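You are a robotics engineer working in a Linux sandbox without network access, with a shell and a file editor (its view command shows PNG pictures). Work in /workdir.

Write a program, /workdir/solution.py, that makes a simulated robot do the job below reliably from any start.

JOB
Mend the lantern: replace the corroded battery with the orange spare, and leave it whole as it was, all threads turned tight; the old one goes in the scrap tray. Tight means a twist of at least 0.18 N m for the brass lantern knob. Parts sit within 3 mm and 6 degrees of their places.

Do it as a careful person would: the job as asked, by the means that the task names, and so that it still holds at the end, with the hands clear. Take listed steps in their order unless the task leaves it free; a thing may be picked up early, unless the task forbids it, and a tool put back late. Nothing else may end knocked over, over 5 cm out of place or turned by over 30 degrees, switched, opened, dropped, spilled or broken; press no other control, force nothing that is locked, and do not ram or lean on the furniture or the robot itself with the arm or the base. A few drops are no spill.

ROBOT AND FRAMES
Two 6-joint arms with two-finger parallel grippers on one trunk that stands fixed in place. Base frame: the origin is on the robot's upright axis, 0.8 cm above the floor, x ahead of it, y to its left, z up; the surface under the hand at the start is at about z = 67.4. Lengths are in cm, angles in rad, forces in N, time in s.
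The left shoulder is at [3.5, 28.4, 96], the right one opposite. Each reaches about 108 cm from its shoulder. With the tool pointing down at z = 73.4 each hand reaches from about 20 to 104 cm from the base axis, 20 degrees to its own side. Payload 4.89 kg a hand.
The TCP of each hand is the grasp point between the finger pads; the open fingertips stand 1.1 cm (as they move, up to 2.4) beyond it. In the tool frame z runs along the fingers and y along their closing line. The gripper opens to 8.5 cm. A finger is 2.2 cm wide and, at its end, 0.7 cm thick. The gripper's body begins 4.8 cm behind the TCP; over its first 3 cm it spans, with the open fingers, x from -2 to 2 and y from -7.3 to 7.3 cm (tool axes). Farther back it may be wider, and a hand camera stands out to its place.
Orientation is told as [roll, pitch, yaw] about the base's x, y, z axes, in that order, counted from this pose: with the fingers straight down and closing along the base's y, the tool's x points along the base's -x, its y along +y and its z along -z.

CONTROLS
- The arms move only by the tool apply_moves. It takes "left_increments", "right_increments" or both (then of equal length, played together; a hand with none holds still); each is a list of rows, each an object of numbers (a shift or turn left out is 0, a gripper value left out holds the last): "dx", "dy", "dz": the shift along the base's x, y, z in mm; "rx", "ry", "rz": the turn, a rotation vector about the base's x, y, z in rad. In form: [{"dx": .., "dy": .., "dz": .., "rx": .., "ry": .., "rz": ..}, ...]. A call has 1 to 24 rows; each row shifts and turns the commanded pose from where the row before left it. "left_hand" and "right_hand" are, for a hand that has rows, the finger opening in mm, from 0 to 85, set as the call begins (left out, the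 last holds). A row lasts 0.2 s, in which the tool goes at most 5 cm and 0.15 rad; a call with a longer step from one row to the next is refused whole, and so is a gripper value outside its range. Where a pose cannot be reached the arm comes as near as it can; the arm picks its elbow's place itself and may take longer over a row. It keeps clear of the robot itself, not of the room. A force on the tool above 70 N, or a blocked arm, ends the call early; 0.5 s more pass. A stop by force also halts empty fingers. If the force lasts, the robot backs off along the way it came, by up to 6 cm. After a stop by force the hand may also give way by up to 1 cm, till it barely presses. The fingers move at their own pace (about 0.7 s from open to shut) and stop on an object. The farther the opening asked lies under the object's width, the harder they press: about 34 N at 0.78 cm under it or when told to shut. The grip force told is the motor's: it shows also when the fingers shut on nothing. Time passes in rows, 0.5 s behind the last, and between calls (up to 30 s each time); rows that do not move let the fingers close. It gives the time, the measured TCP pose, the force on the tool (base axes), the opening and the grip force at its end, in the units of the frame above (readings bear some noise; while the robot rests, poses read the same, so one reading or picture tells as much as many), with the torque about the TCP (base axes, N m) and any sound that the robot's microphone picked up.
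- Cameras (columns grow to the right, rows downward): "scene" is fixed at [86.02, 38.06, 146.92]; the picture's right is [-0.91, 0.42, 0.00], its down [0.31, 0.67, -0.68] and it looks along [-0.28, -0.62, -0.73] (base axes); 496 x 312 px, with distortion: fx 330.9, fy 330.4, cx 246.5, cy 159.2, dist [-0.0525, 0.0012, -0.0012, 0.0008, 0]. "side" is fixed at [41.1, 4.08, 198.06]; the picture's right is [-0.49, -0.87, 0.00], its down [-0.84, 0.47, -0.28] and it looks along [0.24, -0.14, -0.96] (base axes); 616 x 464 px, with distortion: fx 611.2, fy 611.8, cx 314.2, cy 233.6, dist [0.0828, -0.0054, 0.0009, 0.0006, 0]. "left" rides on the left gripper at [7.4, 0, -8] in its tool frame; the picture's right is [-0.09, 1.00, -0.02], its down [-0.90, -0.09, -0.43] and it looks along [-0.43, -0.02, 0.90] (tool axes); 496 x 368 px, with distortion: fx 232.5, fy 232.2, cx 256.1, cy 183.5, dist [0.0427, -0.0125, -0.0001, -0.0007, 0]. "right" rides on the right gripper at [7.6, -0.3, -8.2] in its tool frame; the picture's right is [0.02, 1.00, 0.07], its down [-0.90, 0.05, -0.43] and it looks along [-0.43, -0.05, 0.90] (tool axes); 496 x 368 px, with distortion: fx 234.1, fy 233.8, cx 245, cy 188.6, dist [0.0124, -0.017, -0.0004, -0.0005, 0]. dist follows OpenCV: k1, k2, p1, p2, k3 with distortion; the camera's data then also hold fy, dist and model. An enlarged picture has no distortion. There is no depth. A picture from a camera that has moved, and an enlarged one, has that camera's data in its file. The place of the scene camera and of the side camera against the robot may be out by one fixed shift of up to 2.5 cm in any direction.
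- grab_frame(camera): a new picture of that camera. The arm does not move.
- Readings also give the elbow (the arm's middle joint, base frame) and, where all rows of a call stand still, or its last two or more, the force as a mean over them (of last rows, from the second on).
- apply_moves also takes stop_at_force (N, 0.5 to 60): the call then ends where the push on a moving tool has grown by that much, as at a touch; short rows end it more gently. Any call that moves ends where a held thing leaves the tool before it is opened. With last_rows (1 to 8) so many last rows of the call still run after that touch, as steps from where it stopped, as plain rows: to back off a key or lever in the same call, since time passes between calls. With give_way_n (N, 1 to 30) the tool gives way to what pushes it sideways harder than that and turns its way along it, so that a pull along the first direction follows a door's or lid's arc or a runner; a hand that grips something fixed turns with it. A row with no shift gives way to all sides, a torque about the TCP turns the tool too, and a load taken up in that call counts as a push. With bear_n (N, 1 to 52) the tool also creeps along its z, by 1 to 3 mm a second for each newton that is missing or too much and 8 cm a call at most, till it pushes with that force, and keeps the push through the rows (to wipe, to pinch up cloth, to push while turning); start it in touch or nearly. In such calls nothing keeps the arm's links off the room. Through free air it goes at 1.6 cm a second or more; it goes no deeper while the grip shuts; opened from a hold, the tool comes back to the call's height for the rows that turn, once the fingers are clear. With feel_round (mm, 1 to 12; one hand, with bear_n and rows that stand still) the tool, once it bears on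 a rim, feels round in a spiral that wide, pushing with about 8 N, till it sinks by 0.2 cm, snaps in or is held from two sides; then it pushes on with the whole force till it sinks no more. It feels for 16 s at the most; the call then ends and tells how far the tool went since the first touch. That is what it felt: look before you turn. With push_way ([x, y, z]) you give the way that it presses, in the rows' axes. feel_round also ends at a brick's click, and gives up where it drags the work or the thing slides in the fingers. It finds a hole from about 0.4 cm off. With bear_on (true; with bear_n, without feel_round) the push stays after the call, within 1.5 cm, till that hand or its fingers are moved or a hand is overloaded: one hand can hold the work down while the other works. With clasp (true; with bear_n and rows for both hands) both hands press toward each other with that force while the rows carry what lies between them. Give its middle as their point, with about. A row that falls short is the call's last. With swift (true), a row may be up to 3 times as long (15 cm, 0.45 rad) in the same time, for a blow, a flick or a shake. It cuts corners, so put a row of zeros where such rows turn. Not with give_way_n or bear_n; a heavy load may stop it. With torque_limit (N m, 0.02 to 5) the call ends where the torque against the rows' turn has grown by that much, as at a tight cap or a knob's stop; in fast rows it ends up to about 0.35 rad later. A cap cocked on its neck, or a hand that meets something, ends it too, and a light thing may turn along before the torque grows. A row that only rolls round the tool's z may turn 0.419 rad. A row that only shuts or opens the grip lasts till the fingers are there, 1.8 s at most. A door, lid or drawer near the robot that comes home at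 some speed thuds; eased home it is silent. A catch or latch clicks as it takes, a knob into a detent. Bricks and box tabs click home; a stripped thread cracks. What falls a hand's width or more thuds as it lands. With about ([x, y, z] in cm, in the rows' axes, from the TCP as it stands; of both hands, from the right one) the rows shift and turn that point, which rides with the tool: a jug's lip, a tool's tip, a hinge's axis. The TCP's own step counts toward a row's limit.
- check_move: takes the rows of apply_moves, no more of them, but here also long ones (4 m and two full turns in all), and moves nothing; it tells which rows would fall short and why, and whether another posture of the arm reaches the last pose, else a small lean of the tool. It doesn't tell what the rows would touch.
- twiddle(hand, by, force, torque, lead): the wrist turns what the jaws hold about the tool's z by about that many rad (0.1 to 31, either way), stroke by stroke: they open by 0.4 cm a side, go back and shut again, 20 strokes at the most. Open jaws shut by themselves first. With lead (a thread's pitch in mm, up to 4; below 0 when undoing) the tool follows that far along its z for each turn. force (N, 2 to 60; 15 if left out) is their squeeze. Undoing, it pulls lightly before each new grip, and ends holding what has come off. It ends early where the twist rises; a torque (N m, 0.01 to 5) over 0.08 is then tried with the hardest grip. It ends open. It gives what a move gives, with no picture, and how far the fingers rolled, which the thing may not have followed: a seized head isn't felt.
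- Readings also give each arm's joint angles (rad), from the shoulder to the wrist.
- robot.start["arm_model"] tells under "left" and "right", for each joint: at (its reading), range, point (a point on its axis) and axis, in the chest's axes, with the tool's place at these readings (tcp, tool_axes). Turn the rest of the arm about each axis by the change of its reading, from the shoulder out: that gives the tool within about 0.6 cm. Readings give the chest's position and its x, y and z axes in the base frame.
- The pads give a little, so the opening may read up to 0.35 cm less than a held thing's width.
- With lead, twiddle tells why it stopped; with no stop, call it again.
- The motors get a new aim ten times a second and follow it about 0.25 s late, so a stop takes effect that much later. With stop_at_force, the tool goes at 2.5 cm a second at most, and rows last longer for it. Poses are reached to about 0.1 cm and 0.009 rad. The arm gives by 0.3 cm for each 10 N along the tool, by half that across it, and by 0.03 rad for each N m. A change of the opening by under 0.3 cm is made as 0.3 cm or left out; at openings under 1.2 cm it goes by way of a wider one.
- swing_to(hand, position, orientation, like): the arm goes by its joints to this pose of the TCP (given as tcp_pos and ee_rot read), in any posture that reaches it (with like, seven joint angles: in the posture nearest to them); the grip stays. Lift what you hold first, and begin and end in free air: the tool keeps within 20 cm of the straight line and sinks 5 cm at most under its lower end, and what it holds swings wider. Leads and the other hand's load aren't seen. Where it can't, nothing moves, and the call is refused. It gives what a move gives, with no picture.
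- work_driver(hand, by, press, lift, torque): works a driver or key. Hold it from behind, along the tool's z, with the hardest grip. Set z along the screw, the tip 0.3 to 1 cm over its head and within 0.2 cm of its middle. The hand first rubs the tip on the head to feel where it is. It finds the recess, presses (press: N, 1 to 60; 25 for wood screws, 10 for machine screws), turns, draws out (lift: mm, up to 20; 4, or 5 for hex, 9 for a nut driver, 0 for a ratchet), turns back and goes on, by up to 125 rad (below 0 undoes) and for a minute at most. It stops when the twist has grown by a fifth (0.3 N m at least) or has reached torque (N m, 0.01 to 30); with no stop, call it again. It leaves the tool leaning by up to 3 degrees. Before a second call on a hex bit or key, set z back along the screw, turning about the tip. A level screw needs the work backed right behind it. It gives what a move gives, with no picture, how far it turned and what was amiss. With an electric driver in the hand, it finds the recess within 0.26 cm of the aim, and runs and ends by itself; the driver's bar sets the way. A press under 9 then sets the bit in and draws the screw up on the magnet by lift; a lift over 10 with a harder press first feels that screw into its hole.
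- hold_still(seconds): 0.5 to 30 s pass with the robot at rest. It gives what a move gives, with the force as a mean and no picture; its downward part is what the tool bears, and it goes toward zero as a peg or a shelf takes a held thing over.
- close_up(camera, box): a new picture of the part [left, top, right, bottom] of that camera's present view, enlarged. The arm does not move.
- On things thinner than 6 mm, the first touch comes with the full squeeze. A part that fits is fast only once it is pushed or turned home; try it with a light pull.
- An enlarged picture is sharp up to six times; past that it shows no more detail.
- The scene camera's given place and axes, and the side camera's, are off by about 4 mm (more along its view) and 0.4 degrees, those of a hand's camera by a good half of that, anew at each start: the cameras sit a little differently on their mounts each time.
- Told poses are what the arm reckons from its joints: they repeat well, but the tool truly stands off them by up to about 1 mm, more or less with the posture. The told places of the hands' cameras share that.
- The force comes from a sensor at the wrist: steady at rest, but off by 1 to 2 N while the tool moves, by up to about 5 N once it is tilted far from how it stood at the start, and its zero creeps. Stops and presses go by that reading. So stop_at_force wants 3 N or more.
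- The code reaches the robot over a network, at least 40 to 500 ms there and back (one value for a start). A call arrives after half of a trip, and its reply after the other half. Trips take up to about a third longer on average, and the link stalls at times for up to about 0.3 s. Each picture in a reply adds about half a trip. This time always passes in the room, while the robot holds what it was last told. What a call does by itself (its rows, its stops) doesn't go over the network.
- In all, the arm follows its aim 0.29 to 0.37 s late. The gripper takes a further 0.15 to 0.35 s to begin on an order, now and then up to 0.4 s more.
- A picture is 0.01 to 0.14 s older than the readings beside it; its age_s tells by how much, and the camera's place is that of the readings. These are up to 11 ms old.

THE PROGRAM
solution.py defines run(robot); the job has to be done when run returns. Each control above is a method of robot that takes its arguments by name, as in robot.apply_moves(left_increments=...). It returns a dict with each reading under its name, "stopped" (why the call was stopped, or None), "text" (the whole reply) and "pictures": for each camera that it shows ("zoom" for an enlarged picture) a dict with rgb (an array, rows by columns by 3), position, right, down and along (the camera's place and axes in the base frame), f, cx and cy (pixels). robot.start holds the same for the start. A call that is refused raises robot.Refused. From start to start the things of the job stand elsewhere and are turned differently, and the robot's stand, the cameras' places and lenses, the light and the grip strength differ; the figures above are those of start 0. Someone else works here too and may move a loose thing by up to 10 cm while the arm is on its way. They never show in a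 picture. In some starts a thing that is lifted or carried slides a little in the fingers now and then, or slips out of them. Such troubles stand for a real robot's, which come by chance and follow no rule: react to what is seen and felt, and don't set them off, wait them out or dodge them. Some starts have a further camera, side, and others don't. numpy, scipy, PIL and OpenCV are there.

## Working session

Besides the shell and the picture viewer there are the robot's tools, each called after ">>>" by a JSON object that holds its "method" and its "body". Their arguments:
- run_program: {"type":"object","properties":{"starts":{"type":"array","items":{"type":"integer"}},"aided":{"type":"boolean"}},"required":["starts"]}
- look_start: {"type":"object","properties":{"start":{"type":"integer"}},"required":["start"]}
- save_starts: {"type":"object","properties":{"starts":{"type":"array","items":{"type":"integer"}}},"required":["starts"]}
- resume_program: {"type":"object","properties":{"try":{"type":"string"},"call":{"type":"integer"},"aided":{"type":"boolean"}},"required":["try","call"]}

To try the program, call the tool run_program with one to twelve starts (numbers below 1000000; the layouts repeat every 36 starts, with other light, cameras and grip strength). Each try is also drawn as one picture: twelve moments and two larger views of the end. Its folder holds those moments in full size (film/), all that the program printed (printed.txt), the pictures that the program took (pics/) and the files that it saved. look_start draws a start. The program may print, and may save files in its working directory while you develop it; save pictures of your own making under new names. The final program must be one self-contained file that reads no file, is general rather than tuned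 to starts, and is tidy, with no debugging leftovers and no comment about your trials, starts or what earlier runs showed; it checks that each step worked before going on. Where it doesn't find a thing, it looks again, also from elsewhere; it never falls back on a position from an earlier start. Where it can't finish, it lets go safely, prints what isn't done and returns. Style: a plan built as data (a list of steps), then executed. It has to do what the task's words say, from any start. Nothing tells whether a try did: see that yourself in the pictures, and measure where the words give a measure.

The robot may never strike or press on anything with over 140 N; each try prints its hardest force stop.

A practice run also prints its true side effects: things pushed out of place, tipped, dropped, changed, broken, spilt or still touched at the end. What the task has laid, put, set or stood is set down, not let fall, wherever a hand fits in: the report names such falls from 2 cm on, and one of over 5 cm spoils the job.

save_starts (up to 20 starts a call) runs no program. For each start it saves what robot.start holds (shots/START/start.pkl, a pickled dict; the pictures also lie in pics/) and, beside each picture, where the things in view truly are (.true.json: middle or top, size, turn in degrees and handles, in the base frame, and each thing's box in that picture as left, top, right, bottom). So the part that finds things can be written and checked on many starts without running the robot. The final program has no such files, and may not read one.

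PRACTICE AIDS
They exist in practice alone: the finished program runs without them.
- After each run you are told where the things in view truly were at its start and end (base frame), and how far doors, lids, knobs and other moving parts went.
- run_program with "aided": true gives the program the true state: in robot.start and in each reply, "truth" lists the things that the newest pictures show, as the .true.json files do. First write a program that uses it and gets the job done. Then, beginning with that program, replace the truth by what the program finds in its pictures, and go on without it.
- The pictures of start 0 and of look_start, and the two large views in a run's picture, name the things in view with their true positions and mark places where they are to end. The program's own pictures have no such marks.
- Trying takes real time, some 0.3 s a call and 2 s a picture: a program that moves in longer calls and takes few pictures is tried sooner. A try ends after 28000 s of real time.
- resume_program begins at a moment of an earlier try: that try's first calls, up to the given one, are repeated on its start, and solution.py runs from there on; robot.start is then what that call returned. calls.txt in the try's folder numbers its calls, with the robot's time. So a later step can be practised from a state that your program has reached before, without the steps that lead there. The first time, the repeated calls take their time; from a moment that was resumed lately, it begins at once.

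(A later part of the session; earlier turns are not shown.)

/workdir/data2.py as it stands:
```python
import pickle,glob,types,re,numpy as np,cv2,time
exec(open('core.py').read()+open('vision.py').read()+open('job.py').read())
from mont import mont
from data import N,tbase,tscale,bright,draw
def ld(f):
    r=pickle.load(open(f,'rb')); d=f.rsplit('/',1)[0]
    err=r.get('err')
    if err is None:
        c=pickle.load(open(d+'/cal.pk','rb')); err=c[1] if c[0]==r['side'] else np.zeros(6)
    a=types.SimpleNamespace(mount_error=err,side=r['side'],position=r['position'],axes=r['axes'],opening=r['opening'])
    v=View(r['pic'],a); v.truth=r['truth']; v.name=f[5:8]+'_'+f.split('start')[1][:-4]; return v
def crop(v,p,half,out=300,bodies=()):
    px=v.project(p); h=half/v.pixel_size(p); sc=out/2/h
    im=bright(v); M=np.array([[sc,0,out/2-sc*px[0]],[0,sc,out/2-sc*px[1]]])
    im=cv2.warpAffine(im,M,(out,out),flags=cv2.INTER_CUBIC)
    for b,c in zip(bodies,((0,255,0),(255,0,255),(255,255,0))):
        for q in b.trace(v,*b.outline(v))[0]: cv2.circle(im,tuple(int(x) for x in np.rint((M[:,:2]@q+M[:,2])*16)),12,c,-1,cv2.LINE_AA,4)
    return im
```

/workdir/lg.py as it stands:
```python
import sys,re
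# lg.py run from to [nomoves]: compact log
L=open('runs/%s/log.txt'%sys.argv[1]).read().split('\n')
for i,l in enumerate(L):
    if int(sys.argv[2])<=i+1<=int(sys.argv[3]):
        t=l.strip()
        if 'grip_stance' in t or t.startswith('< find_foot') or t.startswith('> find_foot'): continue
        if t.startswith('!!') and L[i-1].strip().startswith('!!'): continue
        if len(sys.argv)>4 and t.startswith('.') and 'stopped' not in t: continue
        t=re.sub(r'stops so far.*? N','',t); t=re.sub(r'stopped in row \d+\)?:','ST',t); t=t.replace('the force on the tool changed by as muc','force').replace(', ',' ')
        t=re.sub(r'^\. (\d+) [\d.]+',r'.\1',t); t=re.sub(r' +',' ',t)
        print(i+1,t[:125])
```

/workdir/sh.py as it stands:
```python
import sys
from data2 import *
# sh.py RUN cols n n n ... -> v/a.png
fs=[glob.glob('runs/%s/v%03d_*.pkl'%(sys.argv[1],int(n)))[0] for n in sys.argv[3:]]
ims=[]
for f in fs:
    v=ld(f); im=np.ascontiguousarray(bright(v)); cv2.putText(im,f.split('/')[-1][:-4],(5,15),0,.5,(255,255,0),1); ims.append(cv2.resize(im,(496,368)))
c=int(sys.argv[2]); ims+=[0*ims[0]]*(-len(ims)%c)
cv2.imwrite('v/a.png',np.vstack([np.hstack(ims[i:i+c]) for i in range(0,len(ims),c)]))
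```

>>> {"method": "run_program", "body": {"starts": [144,180,182,183,186,187,191,192,195,197,198,199], "aided": true}}

```text
start 144: the program ran to its end; ended at 721 s after 261 calls; force stops 0; side effects: none; picture: runs/027_start144/film.png
truly, at the start (base frame, cm): cast lantern foot middle [84.7, -14.9, 72.9], turned -37.0 degrees; clear lantern globe middle [84.7, -14.9, 72.2], turned -37.0 degrees; solar lantern hood middle [84.7, -14.9, 76.1], turned -37.0 degrees; orange spare middle [79.1, 9.1, 71.0], turned 138.0 degrees; brass lantern knob middle [84.7, -14.9, 78.1], turned 175.0 degrees; corroded battery middle [83.7, -14.2, 72.5], turned -37.0 degrees; scrap top [80.3, -36.1, 67.8], turned -107.0 degrees; spare cell holder middle [80.9, 8.6, 68.7], turned -120.0 degrees; scrap tray middle [80.3, -36.1, 68.5], turned -107.0 degrees
truly, at the end (base frame, cm): cast lantern foot middle [84.7, -15.0, 72.9], turned -38.0 degrees; clear lantern globe middle [84.7, -15.1, 72.2], turned -38.0 degrees; solar lantern hood middle [84.7, -15.1, 76.1], turned -41.0 degrees; orange spare middle [83.7, -14.3, 72.5], turned 74.0 degrees; brass lantern knob middle [84.7, -15.0, 78.1], turned 115.0 degrees; corroded battery middle [79.7, -35.6, 68.4], turned 53.0 degrees; scrap top [80.3, -36.1, 67.8], turned -107.0 degrees
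truly, parts that move: tachometer button slides from 0 (shut) to 2 (open) mm: -0 at the start, -0 to -0 on the way, -0 at the end; tester jaw slides from 9 (shut) to 0 (open) mm: 0 at the start, 0 to 0 on the way, 0 at the end
The knob is tightened to 0.35 N m.
The lantern is mended.

start 180: the program ran to its end; ended at 870 s after 329 calls; force stops 0; side effects: none; picture: runs/027_start180/film.png
truly, at the start (base frame, cm): cast lantern foot middle [84.7, -14.9, 72.9], turned -37.0 degrees; clear lantern globe middle [84.7, -14.9, 72.2], turned -37.0 degrees; solar lantern hood middle [84.7, -14.9, 76.1], turned -37.0 degrees; orange spare middle [79.1, 9.1, 71.0], turned 138.0 degrees; brass lantern knob middle [84.7, -14.9, 78.1], turned 175.0 degrees; corroded battery middle [83.7, -14.2, 72.5], turned -37.0 degrees; scrap top [80.3, -36.1, 67.8], turned -107.0 degrees; scrap tray middle [80.3, -36.1, 68.5], turned -107.0 degrees; battery tester middle [89.3, -49.1, 68.8], turned -85.0 degrees; tester jaw middle [91.1, -51.9, 69.7], slid to 0.0 (shut 0.9, open 0.0); tachometer button middle [97.0, -37.1, 70.2], slid to -0.0 (shut 0.0, open 0.2); optical tachometer middle [98.2, -37.0, 68.8], turned -87.0 degrees
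truly, at the end (base frame, cm): cast lantern foot middle [84.7, -14.9, 72.9], turned -35.0 degrees; clear lantern globe middle [84.7, -14.9, 72.2], turned -36.0 degrees; solar lantern hood middle [84.7, -14.8, 76.1], turned -94.0 degrees; orange spare middle [83.7, -14.2, 72.5], turned 77.0 degrees; brass lantern knob middle [84.7, -14.9, 78.1], turned 91.0 degrees; corroded battery middle [80.3, -36.0, 68.4], turned -8.0 degrees; scrap top [80.5, -35.8, 67.8], turned -107.0 degrees
truly, parts that move: tester jaw slides from 9 (shut) to 0 (open) mm: 0 at the start, 0 to 0 on the way, 0 at the end; tachometer button slides from 0 (shut) to 2 (open) mm: -0 at the start, -0 to -0 on the way, -0 at the end; light meter power button slides from 0 (shut) to 2 (open) mm: -0 at the start, -0 to -0 on the way, -0 at the end; flashlight button slides from 0 (shut) to 2 (open) mm: -0 at the start, -0 to -0 on the way, -0 at the end; pickup leads turns from -4 (shut) to 30 (open) degrees: -0.9 at the start, -0.9 to -0.9 on the way, -0.9 at the end; copper pickup ring turns from -20 (shut) to 20 (open) degrees: -1.8 at the start, -1.8 to -1.8 on the way, -1.8 at the end
Trouble: stopped in row 23 (right hand): the held thing left the tool; the commanded pose is now the measured one
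Trouble: the fingers missed the hood
Trouble: stopped in row 6 (right hand): the held thing left the tool; the commanded pose is now the measured one
Trouble: stopped in row 5 (right hand): the held thing left the tool; the commanded pose is now the measured one
The knob is tightened to 0.33 N m.
The lantern is mended.

start 182: the program ran to its end; ended at 691 s after 301 calls; force stops 0; side effects: none; picture: runs/027_start182/film.png
truly, at the start (base frame, cm): cast lantern foot middle [81.4, 5.7, 75.9], turned -87.0 degrees; clear lantern globe middle [81.4, 5.7, 75.2], turned -87.0 degrees; solar lantern hood middle [81.4, 5.7, 78.9], turned -87.0 degrees; orange spare middle [87.8, 23.3, 74.1], turned -80.0 degrees; brass lantern knob middle [81.4, 5.7, 80.8], turned -87.0 degrees; corroded battery middle [81.4, 7.0, 75.5], turned -87.0 degrees; scrap top [88.9, -26.4, 71.1], turned -97.0 degrees
truly, at the end (base frame, cm): cast lantern foot middle [81.5, 5.6, 75.9], turned -92.0 degrees; clear lantern globe middle [81.6, 5.5, 75.2], turned -92.0 degrees; solar lantern hood middle [81.5, 5.6, 78.9], turned -88.0 degrees; orange spare middle [81.6, 6.8, 75.5], turned -168.0 degrees; brass lantern knob middle [81.5, 5.6, 80.8], turned 82.0 degrees; corroded battery middle [89.4, -26.5, 71.7], turned 68.0 degrees; scrap top [88.9, -26.4, 71.1], turned -97.0 degrees
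truly, parts that move: light meter power button slides from 0 (shut) to 2 (open) mm: -0 at the start, -0 to -0 on the way, -0 at the end; tachometer button slides from 0 (shut) to 2 (open) mm: -0 at the start, -0 to -0 on the way, -0 at the end; copper pickup ring turns from -20 (shut) to 20 (open) degrees: 0.7 at the start, 0.7 to 0.7 on the way, 0.7 at the end; flashlight button slides from 0 (shut) to 2 (open) mm: -0 at the start, -0 to -0 on the way, -0 at the end; tester jaw slides from 8 (shut) to 0 (open) mm: 0 at the start, 0 to 0 on the way, 0 at the end
The knob is tightened to 0.37 N m.
The lantern is mended.

start 183: the program ran to its end; ended at 625 s after 268 calls; force stops 0; side effects: none; picture: runs/027_start183/film.png
truly, at the start (base frame, cm): cast lantern foot middle [79.9, 34.5, 72.9], turned -77.0 degrees; clear lantern globe middle [79.9, 34.5, 72.3], turned -77.0 degrees; solar lantern hood middle [79.9, 34.5, 75.8], turned -77.0 degrees; orange spare middle [78.5, 49.1, 71.2], turned -29.0 degrees; brass lantern knob middle [79.9, 34.5, 77.7], turned -77.0 degrees; corroded battery middle [79.6, 35.7, 72.5], turned -77.0 degrees; scrap top [91.6, 6.6, 68.2], turned -68.0 degrees; spare cell holder middle [76.7, 51.5, 69.0], turned -95.0 degrees
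truly, at the end (base frame, cm): cast lantern foot middle [80.2, 34.4, 72.9], turned -74.0 degrees; clear lantern globe middle [80.3, 34.4, 72.3], turned -75.0 degrees; solar lantern hood middle [80.2, 34.4, 75.8], turned -74.0 degrees; orange spare middle [79.9, 35.6, 72.5], turned -118.0 degrees; brass lantern knob middle [80.2, 34.4, 77.7], turned -71.0 degrees; corroded battery middle [91.3, 7.4, 68.9], turned -3.0 degrees; scrap top [91.6, 6.6, 68.2], turned -68.0 degrees; spare cell holder middle [76.7, 51.5, 69.0], turned -95.0 degrees
truly, parts that move: copper pickup ring turns from -20 (shut) to 20 (open) degrees: -0 at the start, -0 to -0 on the way, -0 at the end; pickup leads turns from -4 (shut) to 30 (open) degrees: 0 at the start, 0 to 0 on the way, 0 at the end; tachometer button slides from 0 (shut) to 2 (open) mm: -0 at the start, -0 to -0 on the way, -0 at the end; toy robot body turns from -16 (shut) to 16 (open) degrees: 0 at the start, 0 to 0 on the way, 0 at the end; tester jaw slides from 8 (shut) to 0 (open) mm: 0 at the start, 0 to 0 on the way, 0 at the end
The knob is tightened to 0.37 N m.
The lantern is mended.

start 186: the program ran to its end; ended at 744 s after 287 calls; force stops 0; side effects: none; picture: runs/027_start186/film.png
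truly, at the start (base frame, cm): cast lantern foot middle [81.0, 6.0, 71.1], turned -133.0 degrees; clear lantern globe middle [81.0, 6.0, 70.4], turned -133.0 degrees; solar lantern hood middle [81.0, 6.0, 73.9], turned -133.0 degrees; orange spare middle [78.5, 19.0, 69.4], turned 32.0 degrees; brass lantern knob middle [81.0, 6.0, 75.9], turned 64.0 degrees; corroded battery middle [81.8, 6.9, 70.7], turned -133.0 degrees; scrap top [79.7, -23.8, 66.5], turned -99.0 degrees; spare cell holder middle [80.1, 19.3, 67.3], turned -106.0 degrees; scrap tray middle [79.7, -23.8, 67.2], turned -99.0 degrees
truly, at the end (base frame, cm): cast lantern foot middle [80.9, 5.7, 71.1], turned -132.0 degrees; clear lantern globe middle [81.0, 5.6, 70.4], turned -132.0 degrees; solar lantern hood middle [81.0, 5.6, 73.9], turned -132.0 degrees; orange spare middle [81.7, 6.6, 70.7], turned -93.0 degrees; brass lantern knob middle [80.9, 5.7, 75.7], turned -34.0 degrees; corroded battery middle [79.9, -24.1, 67.1], turned -164.0 degrees; scrap top [79.7, -23.8, 66.5], turned -99.0 degrees
truly, parts that move: light meter power button slides from 0 (shut) to 2 (open) mm: -0 at the start, -0 to -0 on the way, -0 at the end; copper pickup ring turns from -20 (shut) to 20 (open) degrees: -1.1 at the start, -1.1 to -1.1 on the way, -1.1 at the end; pickup leads turns from -4 (shut) to 30 (open) degrees: -0.3 at the start, -0.3 to -0.3 on the way, -0.3 at the end; tachometer button slides from 0 (shut) to 2 (open) mm: -0 at the start, -0 to -0 on the way, -0 at the end
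Trouble: the fingers missed the knob
The knob is tightened to 0.43 N m.
The lantern is mended.

start 187: the program ran to its end; ended at 702 s after 308 calls; force stops 0; side effects: none; picture: runs/027_start187/film.png
truly, at the start (base frame, cm): cast lantern foot middle [83.0, -8.9, 72.1], turned -63.0 degrees; clear lantern globe middle [83.0, -8.9, 71.5], turned -63.0 degrees; solar lantern hood middle [83.0, -8.9, 75.0], turned -63.0 degrees; orange spare middle [86.3, 13.8, 70.4], turned 77.0 degrees; brass lantern knob middle [83.0, -8.9, 76.9], turned -41.0 degrees; corroded battery middle [82.5, -7.8, 71.8], turned -63.0 degrees; scrap top [82.5, -36.3, 67.6], turned -69.0 degrees; scrap tray middle [82.5, -36.3, 68.3], turned -69.0 degrees; spare cell holder middle [86.8, 15.4, 68.3], turned -108.0 degrees
truly, at the end (base frame, cm): cast lantern foot middle [83.2, -8.9, 72.1], turned -67.0 degrees; clear lantern globe middle [83.2, -8.8, 71.5], turned -68.0 degrees; solar lantern hood middle [83.2, -8.8, 75.0], turned -64.0 degrees; orange spare middle [82.7, -7.7, 71.8], turned -16.0 degrees; brass lantern knob middle [83.2, -8.9, 76.8], turned -62.0 degrees; corroded battery middle [82.9, -36.1, 68.2], turned -120.0 degrees; scrap top [82.5, -36.3, 67.6], turned -69.0 degrees
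truly, parts that move: copper pickup ring turns from -20 (shut) to 20 (open) degrees: 0.6 at the start, 0.6 to 0.6 on the way, 0.6 at the end; tachometer button slides from 0 (shut) to 2 (open) mm: -0 at the start, -0 to -0 on the way, -0 at the end; light meter power button slides from 0 (shut) to 2 (open) mm: -0 at the start, -0 to -0 on the way, -0 at the end; tester jaw slides from 9 (shut) to 0 (open) mm: 0 at the start, 0 to 0 on the way, 0 at the end
Trouble: the fingers missed the hood
The knob is tightened to 0.33 N m.
The lantern is mended.

start 191: the program ran to its end; ended at 762 s after 281 calls; force stops 0; side effects: none; picture: runs/027_start191/film.png
truly, at the start (base frame, cm): cast lantern foot middle [78.5, -15.4, 74.5], turned -116.0 degrees; clear lantern globe middle [78.5, -15.4, 73.7], turned -116.0 degrees; solar lantern hood middle [78.5, -15.4, 77.5], turned -116.0 degrees; orange spare middle [82.9, 11.0, 72.6], turned -30.0 degrees; brass lantern knob middle [78.5, -15.4, 79.5], turned 37.0 degrees; corroded battery middle [79.0, -14.3, 74.0], turned -116.0 degrees; scrap top [77.8, -28.9, 69.5], turned -83.0 degrees; scrap tray middle [77.8, -28.9, 70.2], turned -83.0 degrees; spare cell holder middle [83.8, 14.0, 70.3], turned -85.0 degrees
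truly, at the end (base frame, cm): cast lantern foot middle [78.7, -15.4, 74.5], turned -111.0 degrees; clear lantern globe middle [78.8, -15.4, 73.7], turned -111.0 degrees; solar lantern hood middle [78.7, -15.4, 77.5], turned -111.0 degrees; orange spare middle [79.2, -14.3, 74.0], turned -165.0 degrees; brass lantern knob middle [78.7, -15.4, 79.4], turned 95.0 degrees; corroded battery middle [78.4, -29.0, 70.1], turned 67.0 degrees; scrap top [77.8, -28.9, 69.5], turned -83.0 degrees
truly, parts that move: tachometer button slides from 0 (shut) to 2 (open) mm: -0 at the start, -0 to -0 on the way, -0 at the end; pickup leads turns from -4 (shut) to 30 (open) degrees: 0.3 at the start, 0.3 to 0.3 on the way, 0.3 at the end; copper pickup ring turns from -20 (shut) to 20 (open) degrees: 0.1 at the start, 0.1 to 0.1 on the way, 0.1 at the end; light meter power button slides from 0 (shut) to 2 (open) mm: -0 at the start, -0 to -0 on the way, -0 at the end; tester jaw slides from 8 (shut) to 0 (open) mm: 0 at the start, 0 to 0 on the way, 0 at the end
The knob is tightened to 0.37 N m.
The lantern is mended.

start 192: the program ran to its end; ended at 649 s after 274 calls; force stops 0; side effects: none; picture: runs/027_start192/film.png
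truly, at the start (base frame, cm): cast lantern foot middle [81.0, 10.1, 78.0], turned -114.0 degrees; clear lantern globe middle [81.0, 10.1, 77.3], turned -114.0 degrees; solar lantern hood middle [81.0, 10.1, 81.1], turned -114.0 degrees; orange spare middle [74.9, 34.2, 76.1], turned 4.0 degrees; brass lantern knob middle [81.0, 10.1, 83.2], turned 140.0 degrees; corroded battery middle [81.5, 11.2, 77.6], turned -114.0 degrees; scrap top [72.7, -12.8, 72.9], turned -112.0 degrees; scrap tray middle [72.7, -12.8, 73.7], turned -112.0 degrees; spare cell holder middle [76.4, 34.0, 73.8], turned -82.0 degrees; battery middle [88.1, -35.9, 73.6], turned 21.0 degrees; battery middle [88.7, -38.2, 73.6], turned 21.0 degrees; battery middle [89.8, -40.2, 73.6], turned 21.0 degrees; battery tray middle [89.8, -41.3, 73.1], turned -69.0 degrees; battery middle [90.0, -42.6, 73.6], turned 21.0 degrees; tachometer button middle [99.2, -12.6, 75.4], slid to -0.0 (shut 0.0, open 0.2); tester jaw middle [100.3, -27.1, 75.0], slid to 0.0 (shut 0.9, open 0.0)
truly, at the end (base frame, cm): cast lantern foot middle [81.2, 10.1, 78.0], turned -115.0 degrees; clear lantern globe middle [81.1, 10.1, 77.3], turned -115.0 degrees; solar lantern hood middle [81.2, 10.2, 81.1], turned -115.0 degrees; orange spare middle [81.7, 11.3, 77.6], turned -115.0 degrees; brass lantern knob middle [81.2, 10.1, 83.1], turned 150.0 degrees; corroded battery middle [73.1, -13.1, 73.6], turned -144.0 degrees; scrap top [72.7, -12.8, 72.9], turned -112.0 degrees; spare cell holder middle [76.4, 34.0, 73.8], turned -82.0 degrees
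truly, parts that move: tachometer button slides from 0 (shut) to 2 (open) mm: -0 at the start, -0 to -0 on the way, -0 at the end; tester jaw slides from 9 (shut) to 0 (open) mm: 0 at the start, 0 to 0 on the way, 0 at the end; light meter power button slides from 0 (shut) to 2 (open) mm: -0 at the start, -0 to -0 on the way, -0 at the end; copper pickup ring turns from -20 (shut) to 20 (open) degrees: -0.9 at the start, -0.9 to -0.9 on the way, -0.9 at the end
The knob is tightened to 0.34 N m.
The lantern is mended.

start 195: the program ran to its end; ended at 816 s after 346 calls; force stops 0; side effects: none; picture: runs/027_start195/film.png
truly, at the start (base frame, cm): cast lantern foot middle [80.2, 7.4, 75.8], turned -74.0 degrees; clear lantern globe middle [80.2, 7.4, 75.1], turned -74.0 degrees; solar lantern hood middle [80.2, 7.4, 78.7], turned -74.0 degrees; orange spare middle [84.2, 21.2, 74.0], turned -43.0 degrees; brass lantern knob middle [80.2, 7.4, 80.6], turned -74.0 degrees; corroded battery middle [79.8, 8.5, 75.4], turned -74.0 degrees; scrap top [95.1, -20.8, 71.0], turned -106.0 degrees
truly, at the end (base frame, cm): cast lantern foot middle [80.3, 7.3, 75.8], turned -77.0 degrees; clear lantern globe middle [80.3, 7.4, 75.1], turned -78.0 degrees; solar lantern hood middle [80.3, 7.4, 78.7], turned -36.0 degrees; orange spare middle [80.0, 8.5, 75.4], turned -115.0 degrees; brass lantern knob middle [80.3, 7.3, 80.6], turned 179.0 degrees; corroded battery middle [94.8, -20.6, 71.7], turned 72.0 degrees; scrap top [95.2, -20.8, 71.0], turned -106.0 degrees
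truly, parts that move: light meter power button slides from 0 (shut) to 2 (open) mm: -0 at the start, -0 to -0 on the way, -0 at the end; tachometer button slides from 0 (shut) to 2 (open) mm: -0 at the start, -0 to -0 on the way, -0 at the end; copper pickup ring turns from -20 (shut) to 20 (open) degrees: -0 at the start, -0 to -0 on the way, -0 at the end; tester jaw slides from 8 (shut) to 0 (open) mm: 0 at the start, 0 to 0 on the way, 0 at the end
Trouble: the fingers missed the hood
The knob is tightened to 0.34 N m.
The lantern is mended.

start 197: the program ran to its end; ended at 611 s after 259 calls; force stops 0; side effects: none; picture: runs/027_start197/film.png
truly, at the start (base frame, cm): cast lantern foot middle [79.2, 26.1, 75.7], turned -71.0 degrees; clear lantern globe middle [79.2, 26.1, 75.0], turned -71.0 degrees; solar lantern hood middle [79.2, 26.1, 78.7], turned -71.0 degrees; orange spare middle [70.4, 44.0, 73.9], turned -107.0 degrees; brass lantern knob middle [79.2, 26.1, 80.8], turned -92.0 degrees; corroded battery middle [78.8, 27.3, 75.3], turned -71.0 degrees; scrap top [81.6, -3.5, 70.9], turned -60.0 degrees; scrap tray middle [81.6, -3.5, 71.6], turned -60.0 degrees; spare cell holder middle [69.8, 45.6, 71.7], turned -67.0 degrees
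truly, at the end (base frame, cm): cast lantern foot middle [79.2, 26.2, 75.7], turned -71.0 degrees; clear lantern globe middle [79.3, 26.2, 75.0], turned -71.0 degrees; solar lantern hood middle [79.3, 26.2, 78.7], turned -71.0 degrees; orange spare middle [78.9, 27.3, 75.3], turned 168.0 degrees; brass lantern knob middle [79.2, 26.2, 80.6], turned 65.0 degrees; corroded battery middle [81.7, -3.7, 71.5], turned -12.0 degrees; scrap top [81.6, -3.6, 70.9], turned -60.0 degrees; spare cell holder middle [69.8, 45.6, 71.7], turned -67.0 degrees
truly, parts that move: tachometer button slides from 0 (shut) to 2 (open) mm: -0 at the start, -0 to -0 on the way, -0 at the end; copper pickup ring turns from -20 (shut) to 20 (open) degrees: -0 at the start, -0 to -0 on the way, -0 at the end; pickup leads turns from -4 (shut) to 30 (open) degrees: 0 at the start, 0 to 0 on the way, 0 at the end; tester jaw slides from 9 (shut) to 0 (open) mm: 0 at the start, 0 to 0 on the way, 0 at the end
The knob is tightened to 0.35 N m.
The lantern is mended.

start 198: the program ran to its end; ended at 886 s after 357 calls; force stops 0; side effects: none; picture: runs/027_start198/film.png
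truly, at the start (base frame, cm): cast lantern foot middle [75.0, 6.0, 69.5], turned -135.0 degrees; clear lantern globe middle [75.0, 6.0, 68.8], turned -135.0 degrees; solar lantern hood middle [75.0, 6.0, 72.3], turned -135.0 degrees; orange spare middle [69.4, 31.5, 67.8], turned 173.0 degrees; brass lantern knob middle [75.0, 6.0, 74.1], turned -161.0 degrees; corroded battery middle [75.8, 6.8, 69.1], turned -135.0 degrees; scrap top [76.8, -14.2, 64.9], turned -65.0 degrees; light meter power button middle [77.1, 44.6, 66.7], slid to -0.0 (shut 0.0, open 0.2); spare cell holder middle [69.1, 33.1, 65.7], turned -81.0 degrees; light meter middle [78.7, 47.1, 66.0], turned -34.0 degrees; scrap tray middle [76.8, -14.2, 65.6], turned -65.0 degrees; red flashlight middle [86.2, 54.5, 66.0], turned -34.0 degrees; black plastic cover middle [95.8, 37.8, 65.5], turned -91.0 degrees
truly, at the end (base frame, cm): cast lantern foot middle [75.2, 6.2, 69.5], turned -134.0 degrees; clear lantern globe middle [75.3, 6.1, 68.8], turned -126.0 degrees; solar lantern hood middle [75.3, 6.1, 72.3], turned -134.0 degrees; orange spare middle [76.1, 7.0, 69.1], turned 37.0 degrees; brass lantern knob middle [75.2, 6.2, 74.0], turned -135.0 degrees; corroded battery middle [76.7, -16.2, 65.5], turned 136.0 degrees; scrap top [76.1, -13.5, 64.9], turned -65.0 degrees; spare cell holder middle [69.1, 33.1, 65.7], turned -81.0 degrees; light meter power button middle [77.1, 44.6, 66.7], slid to -0.0 (shut 0.0, open 0.2); light meter middle [78.7, 47.1, 66.0], turned -34.0 degrees
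truly, parts that move: light meter power button slides from 0 (shut) to 2 (open) mm: -0 at the start, -0 to -0 on the way, -0 at the end; tachometer button slides from 0 (shut) to 2 (open) mm: -0 at the start, -0 to -0 on the way, -0 at the end; pickup leads turns from -4 (shut) to 30 (open) degrees: -1 at the start, -1 to -1 on the way, -1 at the end; copper pickup ring turns from -20 (shut) to 20 (open) degrees: -2.2 at the start, -2.2 to -2.2 on the way, -2.2 at the end; tester jaw slides from 8 (shut) to 0 (open) mm: 0 at the start, 0 to 0 on the way, 0 at the end
Trouble: stopped in row 17 (left hand): the held thing left the tool; the commanded pose is now the measured one
Trouble: the fingers missed the old battery
The knob is tightened to 0.37 N m.
The lantern is mended.

start 199: the program ran to its end; ended at 366 s after 161 calls; force stops 0; side effects: none; picture: runs/027_start199/film.png
truly, at the start (base frame, cm): cast lantern foot middle [89.3, 17.5, 68.8], turned -135.0 degrees; clear lantern globe middle [89.3, 17.5, 68.1], turned -135.0 degrees; solar lantern hood middle [89.3, 17.5, 71.6], turned -135.0 degrees; orange spare middle [78.9, 40.8, 67.1], turned -105.0 degrees; brass lantern knob middle [89.3, 17.5, 73.5], turned 26.0 degrees; corroded battery middle [90.1, 18.4, 68.4], turned -135.0 degrees; scrap top [87.8, -4.6, 64.2], turned -97.0 degrees; scrap tray middle [87.8, -4.6, 64.9], turned -97.0 degrees; spare cell holder middle [78.7, 42.5, 65.0], turned -82.0 degrees
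truly, at the end (base frame, cm): cast lantern foot middle [89.2, 17.5, 68.8], turned -134.0 degrees; clear lantern globe middle [88.3, 28.6, 66.9], turned -151.0 degrees; solar lantern hood middle [81.5, 9.1, 64.8], turned -133.0 degrees; orange spare middle [78.9, 40.8, 67.1], turned -105.0 degrees; brass lantern knob middle [80.8, 24.1, 64.7], turned -53.0 degrees; corroded battery middle [83.3, 12.5, 64.5], turned -136.0 degrees; scrap top [87.8, -4.6, 64.2], turned -97.0 degrees; spare cell holder middle [78.7, 42.5, 65.0], turned -82.0 degrees
truly, parts that move: tachometer button slides from 0 (shut) to 2 (open) mm: -0 at the start, -0 to -0 on the way, -0 at the end; copper pickup ring turns from -20 (shut) to 20 (open) degrees: -0.6 at the start, -0.6 to -0.6 on the way, -0.6 at the end; pickup leads turns from -4 (shut) to 30 (open) degrees: -0.1 at the start, -0.1 to -0.1 on the way, -0.1 at the end; tester jaw slides from 8 (shut) to 0 (open) mm: 0 at the start, 0 to 0 on the way, 0 at the end
Trouble: stopped in row 15 (left hand): the held thing left the tool; the commanded pose is now the measured one
Trouble: the old battery cannot be got at
Trouble: the old battery cannot be got at
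Trouble: the old battery cannot be got at
Not done: lay the old battery in the scrap tray; put the spare in; put the globe back; put the hood back; set the knob on the rod; screw the knob tight; stand the lantern where it was; look the work over; take the hands away.
```

```bash
cd /workdir; n=$(grep -n "^> scrap" runs/027_start199/log.txt | head -1 | cut -d: -f1); python3 lg.py 027_start199 $((n+14)) $((n+62)) | cut -c1-120 | grep -v best_near; ls runs/027_start199/*.pkl | sed 's|.*/||' | tail -n +22 | tr '\n' ' '; python3 sh.py 027_start199 3 $(ls runs/027_start199/*{search,confirm-old}*.pkl | sort | head -3| sed -E 's/.*v0*([0-9]+)_.*/\1/')
```

```text
195 .122 l [90.16 18.52 77.76] [-0.003 -2.358] F [0.3 0.4 0.4] T -0.02 w 8.51
196 .123 l [90.14 18.52 74.0] [-0.003 -2.358] F [0.0 0.2 1.1] T 0.0 w 2.27
197 .124 l [90.16 18.4 70.94] [-0.003 -2.358] F [0.2 -0.4 1.2] T 0.0 w 2.27
198 .125 l [90.19 18.53 70.96] [-0.003 -2.358] F [-0.1 -0.3 0.8] T 0.0 w 2.27
199 .126 l [90.16 18.51 70.86] [-0.003 -2.358] F [0.1 -0.3 1.0] T 0.01 w 1.25
200 > note_held old battery B[90.15 18.49 66.2 ]
201 HOLD B[-0.01 0. 4.66][ 0. 0. -1.] -0.0
202 < tray_stance = ([85.9 -4.81 67.79],-3.11,-0.85)
203 > sight_tray
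204 .127 l [87.49 6.62 81.6] [0.004 -2.494] F [0.3 0.2 0.4] T -0.02 w 0.45 heard: thud ST the held thing left the tool; 
205 !! sight_tray stopped in row 15 (left hand): the held thing left the tool; the commanded pose is now the measured on
207 > recover
208 .128 l [87.47 6.57 81.6] [0.004 -2.494] F [0.5 0.1 0.8] T -0.01 w 0.48
209 .129 l [87.47 6.57 81.6] [0.004 -2.494] F [0.7 0.4 0.6] T -0.01 w 1.89
210 > scrap old battery
211 > sight_tray
212 .130 l [85.22 -3.82 82.86] [-0.003 1.197] F [0.8 0.2 0.1] T 0.0 w 8.51
213 < find_tray (v28) = ([88. -4.25 63.9 ],0.25)
214 < sight_tray = False
215 > take old battery
221 > confirm old battery (B[87.47 6.58 63.88]) -0.82
222 .132 l [87.48 6.5 77.77] [0.0 0.574] F [0.0 -0.4 0.6] T -0.01 w 8.51
223 .134 l [87.48 6.5 77.77] [0.0 -0.822] F [0.4 -0.3 0.6] T -0.02 w 8.51
224 likely (0.02,B[88.85 7.06 63.88])
225 < confirm = False
226 > search old battery
227 .136 l [87.53 6.55 85.86] [-0.004 -0.256] F [0.4 -0.1 -0.1] T -0.01 w 8.51
228 likely (0.17,B[82.07 13.33 63.88])
229 likely (0.14,B[84.32 11.23 63.88])
230 likely (0.53,B[85.01 11.07 64.51][-0.72 0.69 0. ])
231 likely (0.23,B[92.97 0.21 64.51][0.99 0.17 0. ])
232 > confirm old battery (B[84.76 10.85 64.51][-0.61 0.79 0. ],B[84.85 10.92 64.51][-0.65 0.76 0. ],B[84.93 11. 64.51][
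233 .138 l [83.49 12.56 77.76] [-0.003 -1.602] F [0.3 -0.4 0.9] T 0.0 w 8.51
234 .140 l [83.46 12.55 77.74] [-0.005 1.201] F [0.2 0.3 0.7] T -0.01 w 8.51
235 likely (0.30,B[84.63 10.85 64.51][-0.61 0.79 0. ])
236 likely (0.33,B[84.72 10.92 64.51][-0.65 0.76 0. ])
237 likely (0.44,B[84.84 11.04 64.51][-0.69 0.73 0. ])
238 likely (0.46,B[84.92 11.12 64.51][-0.72 0.69 0. ])
239 likely (0.35,B[85.08 11.28 64.51][-0.76 0.65 0. ])
240 likely (0.31,B[85.15 11.37 64.51][-0.79 0.61 0. ])
241 likely (0.28,B[85.3 11.54 64.51][-0.82 0.57 0. ])
242 likely (0.24,B[85.06 11.13 65.58][-0.69 0.73 0. ])
243 likely (0.21,B[85.14 11.2 65.58][-0.72 0.69 0. ])
v021_confirm-spa.pkl v022_confirm-spa.pkl v023_find_foot.pkl v024_find_foot.pkl v025_find_foot.pkl v026_find_foot.pkl v027_find_foot.pkl v028_sight_tray.pkl v029_confirm-old.pkl v030_confirm-old.pkl v031_search-old.pkl v032_confirm-old.pkl v033_confirm-old.pkl v034_sight_tray.pkl v035_confirm-old.pkl v036_confirm-old.pkl v037_sight_tray.pkl v038_confirm-old.pkl v039_confirm-old.pkl 
```

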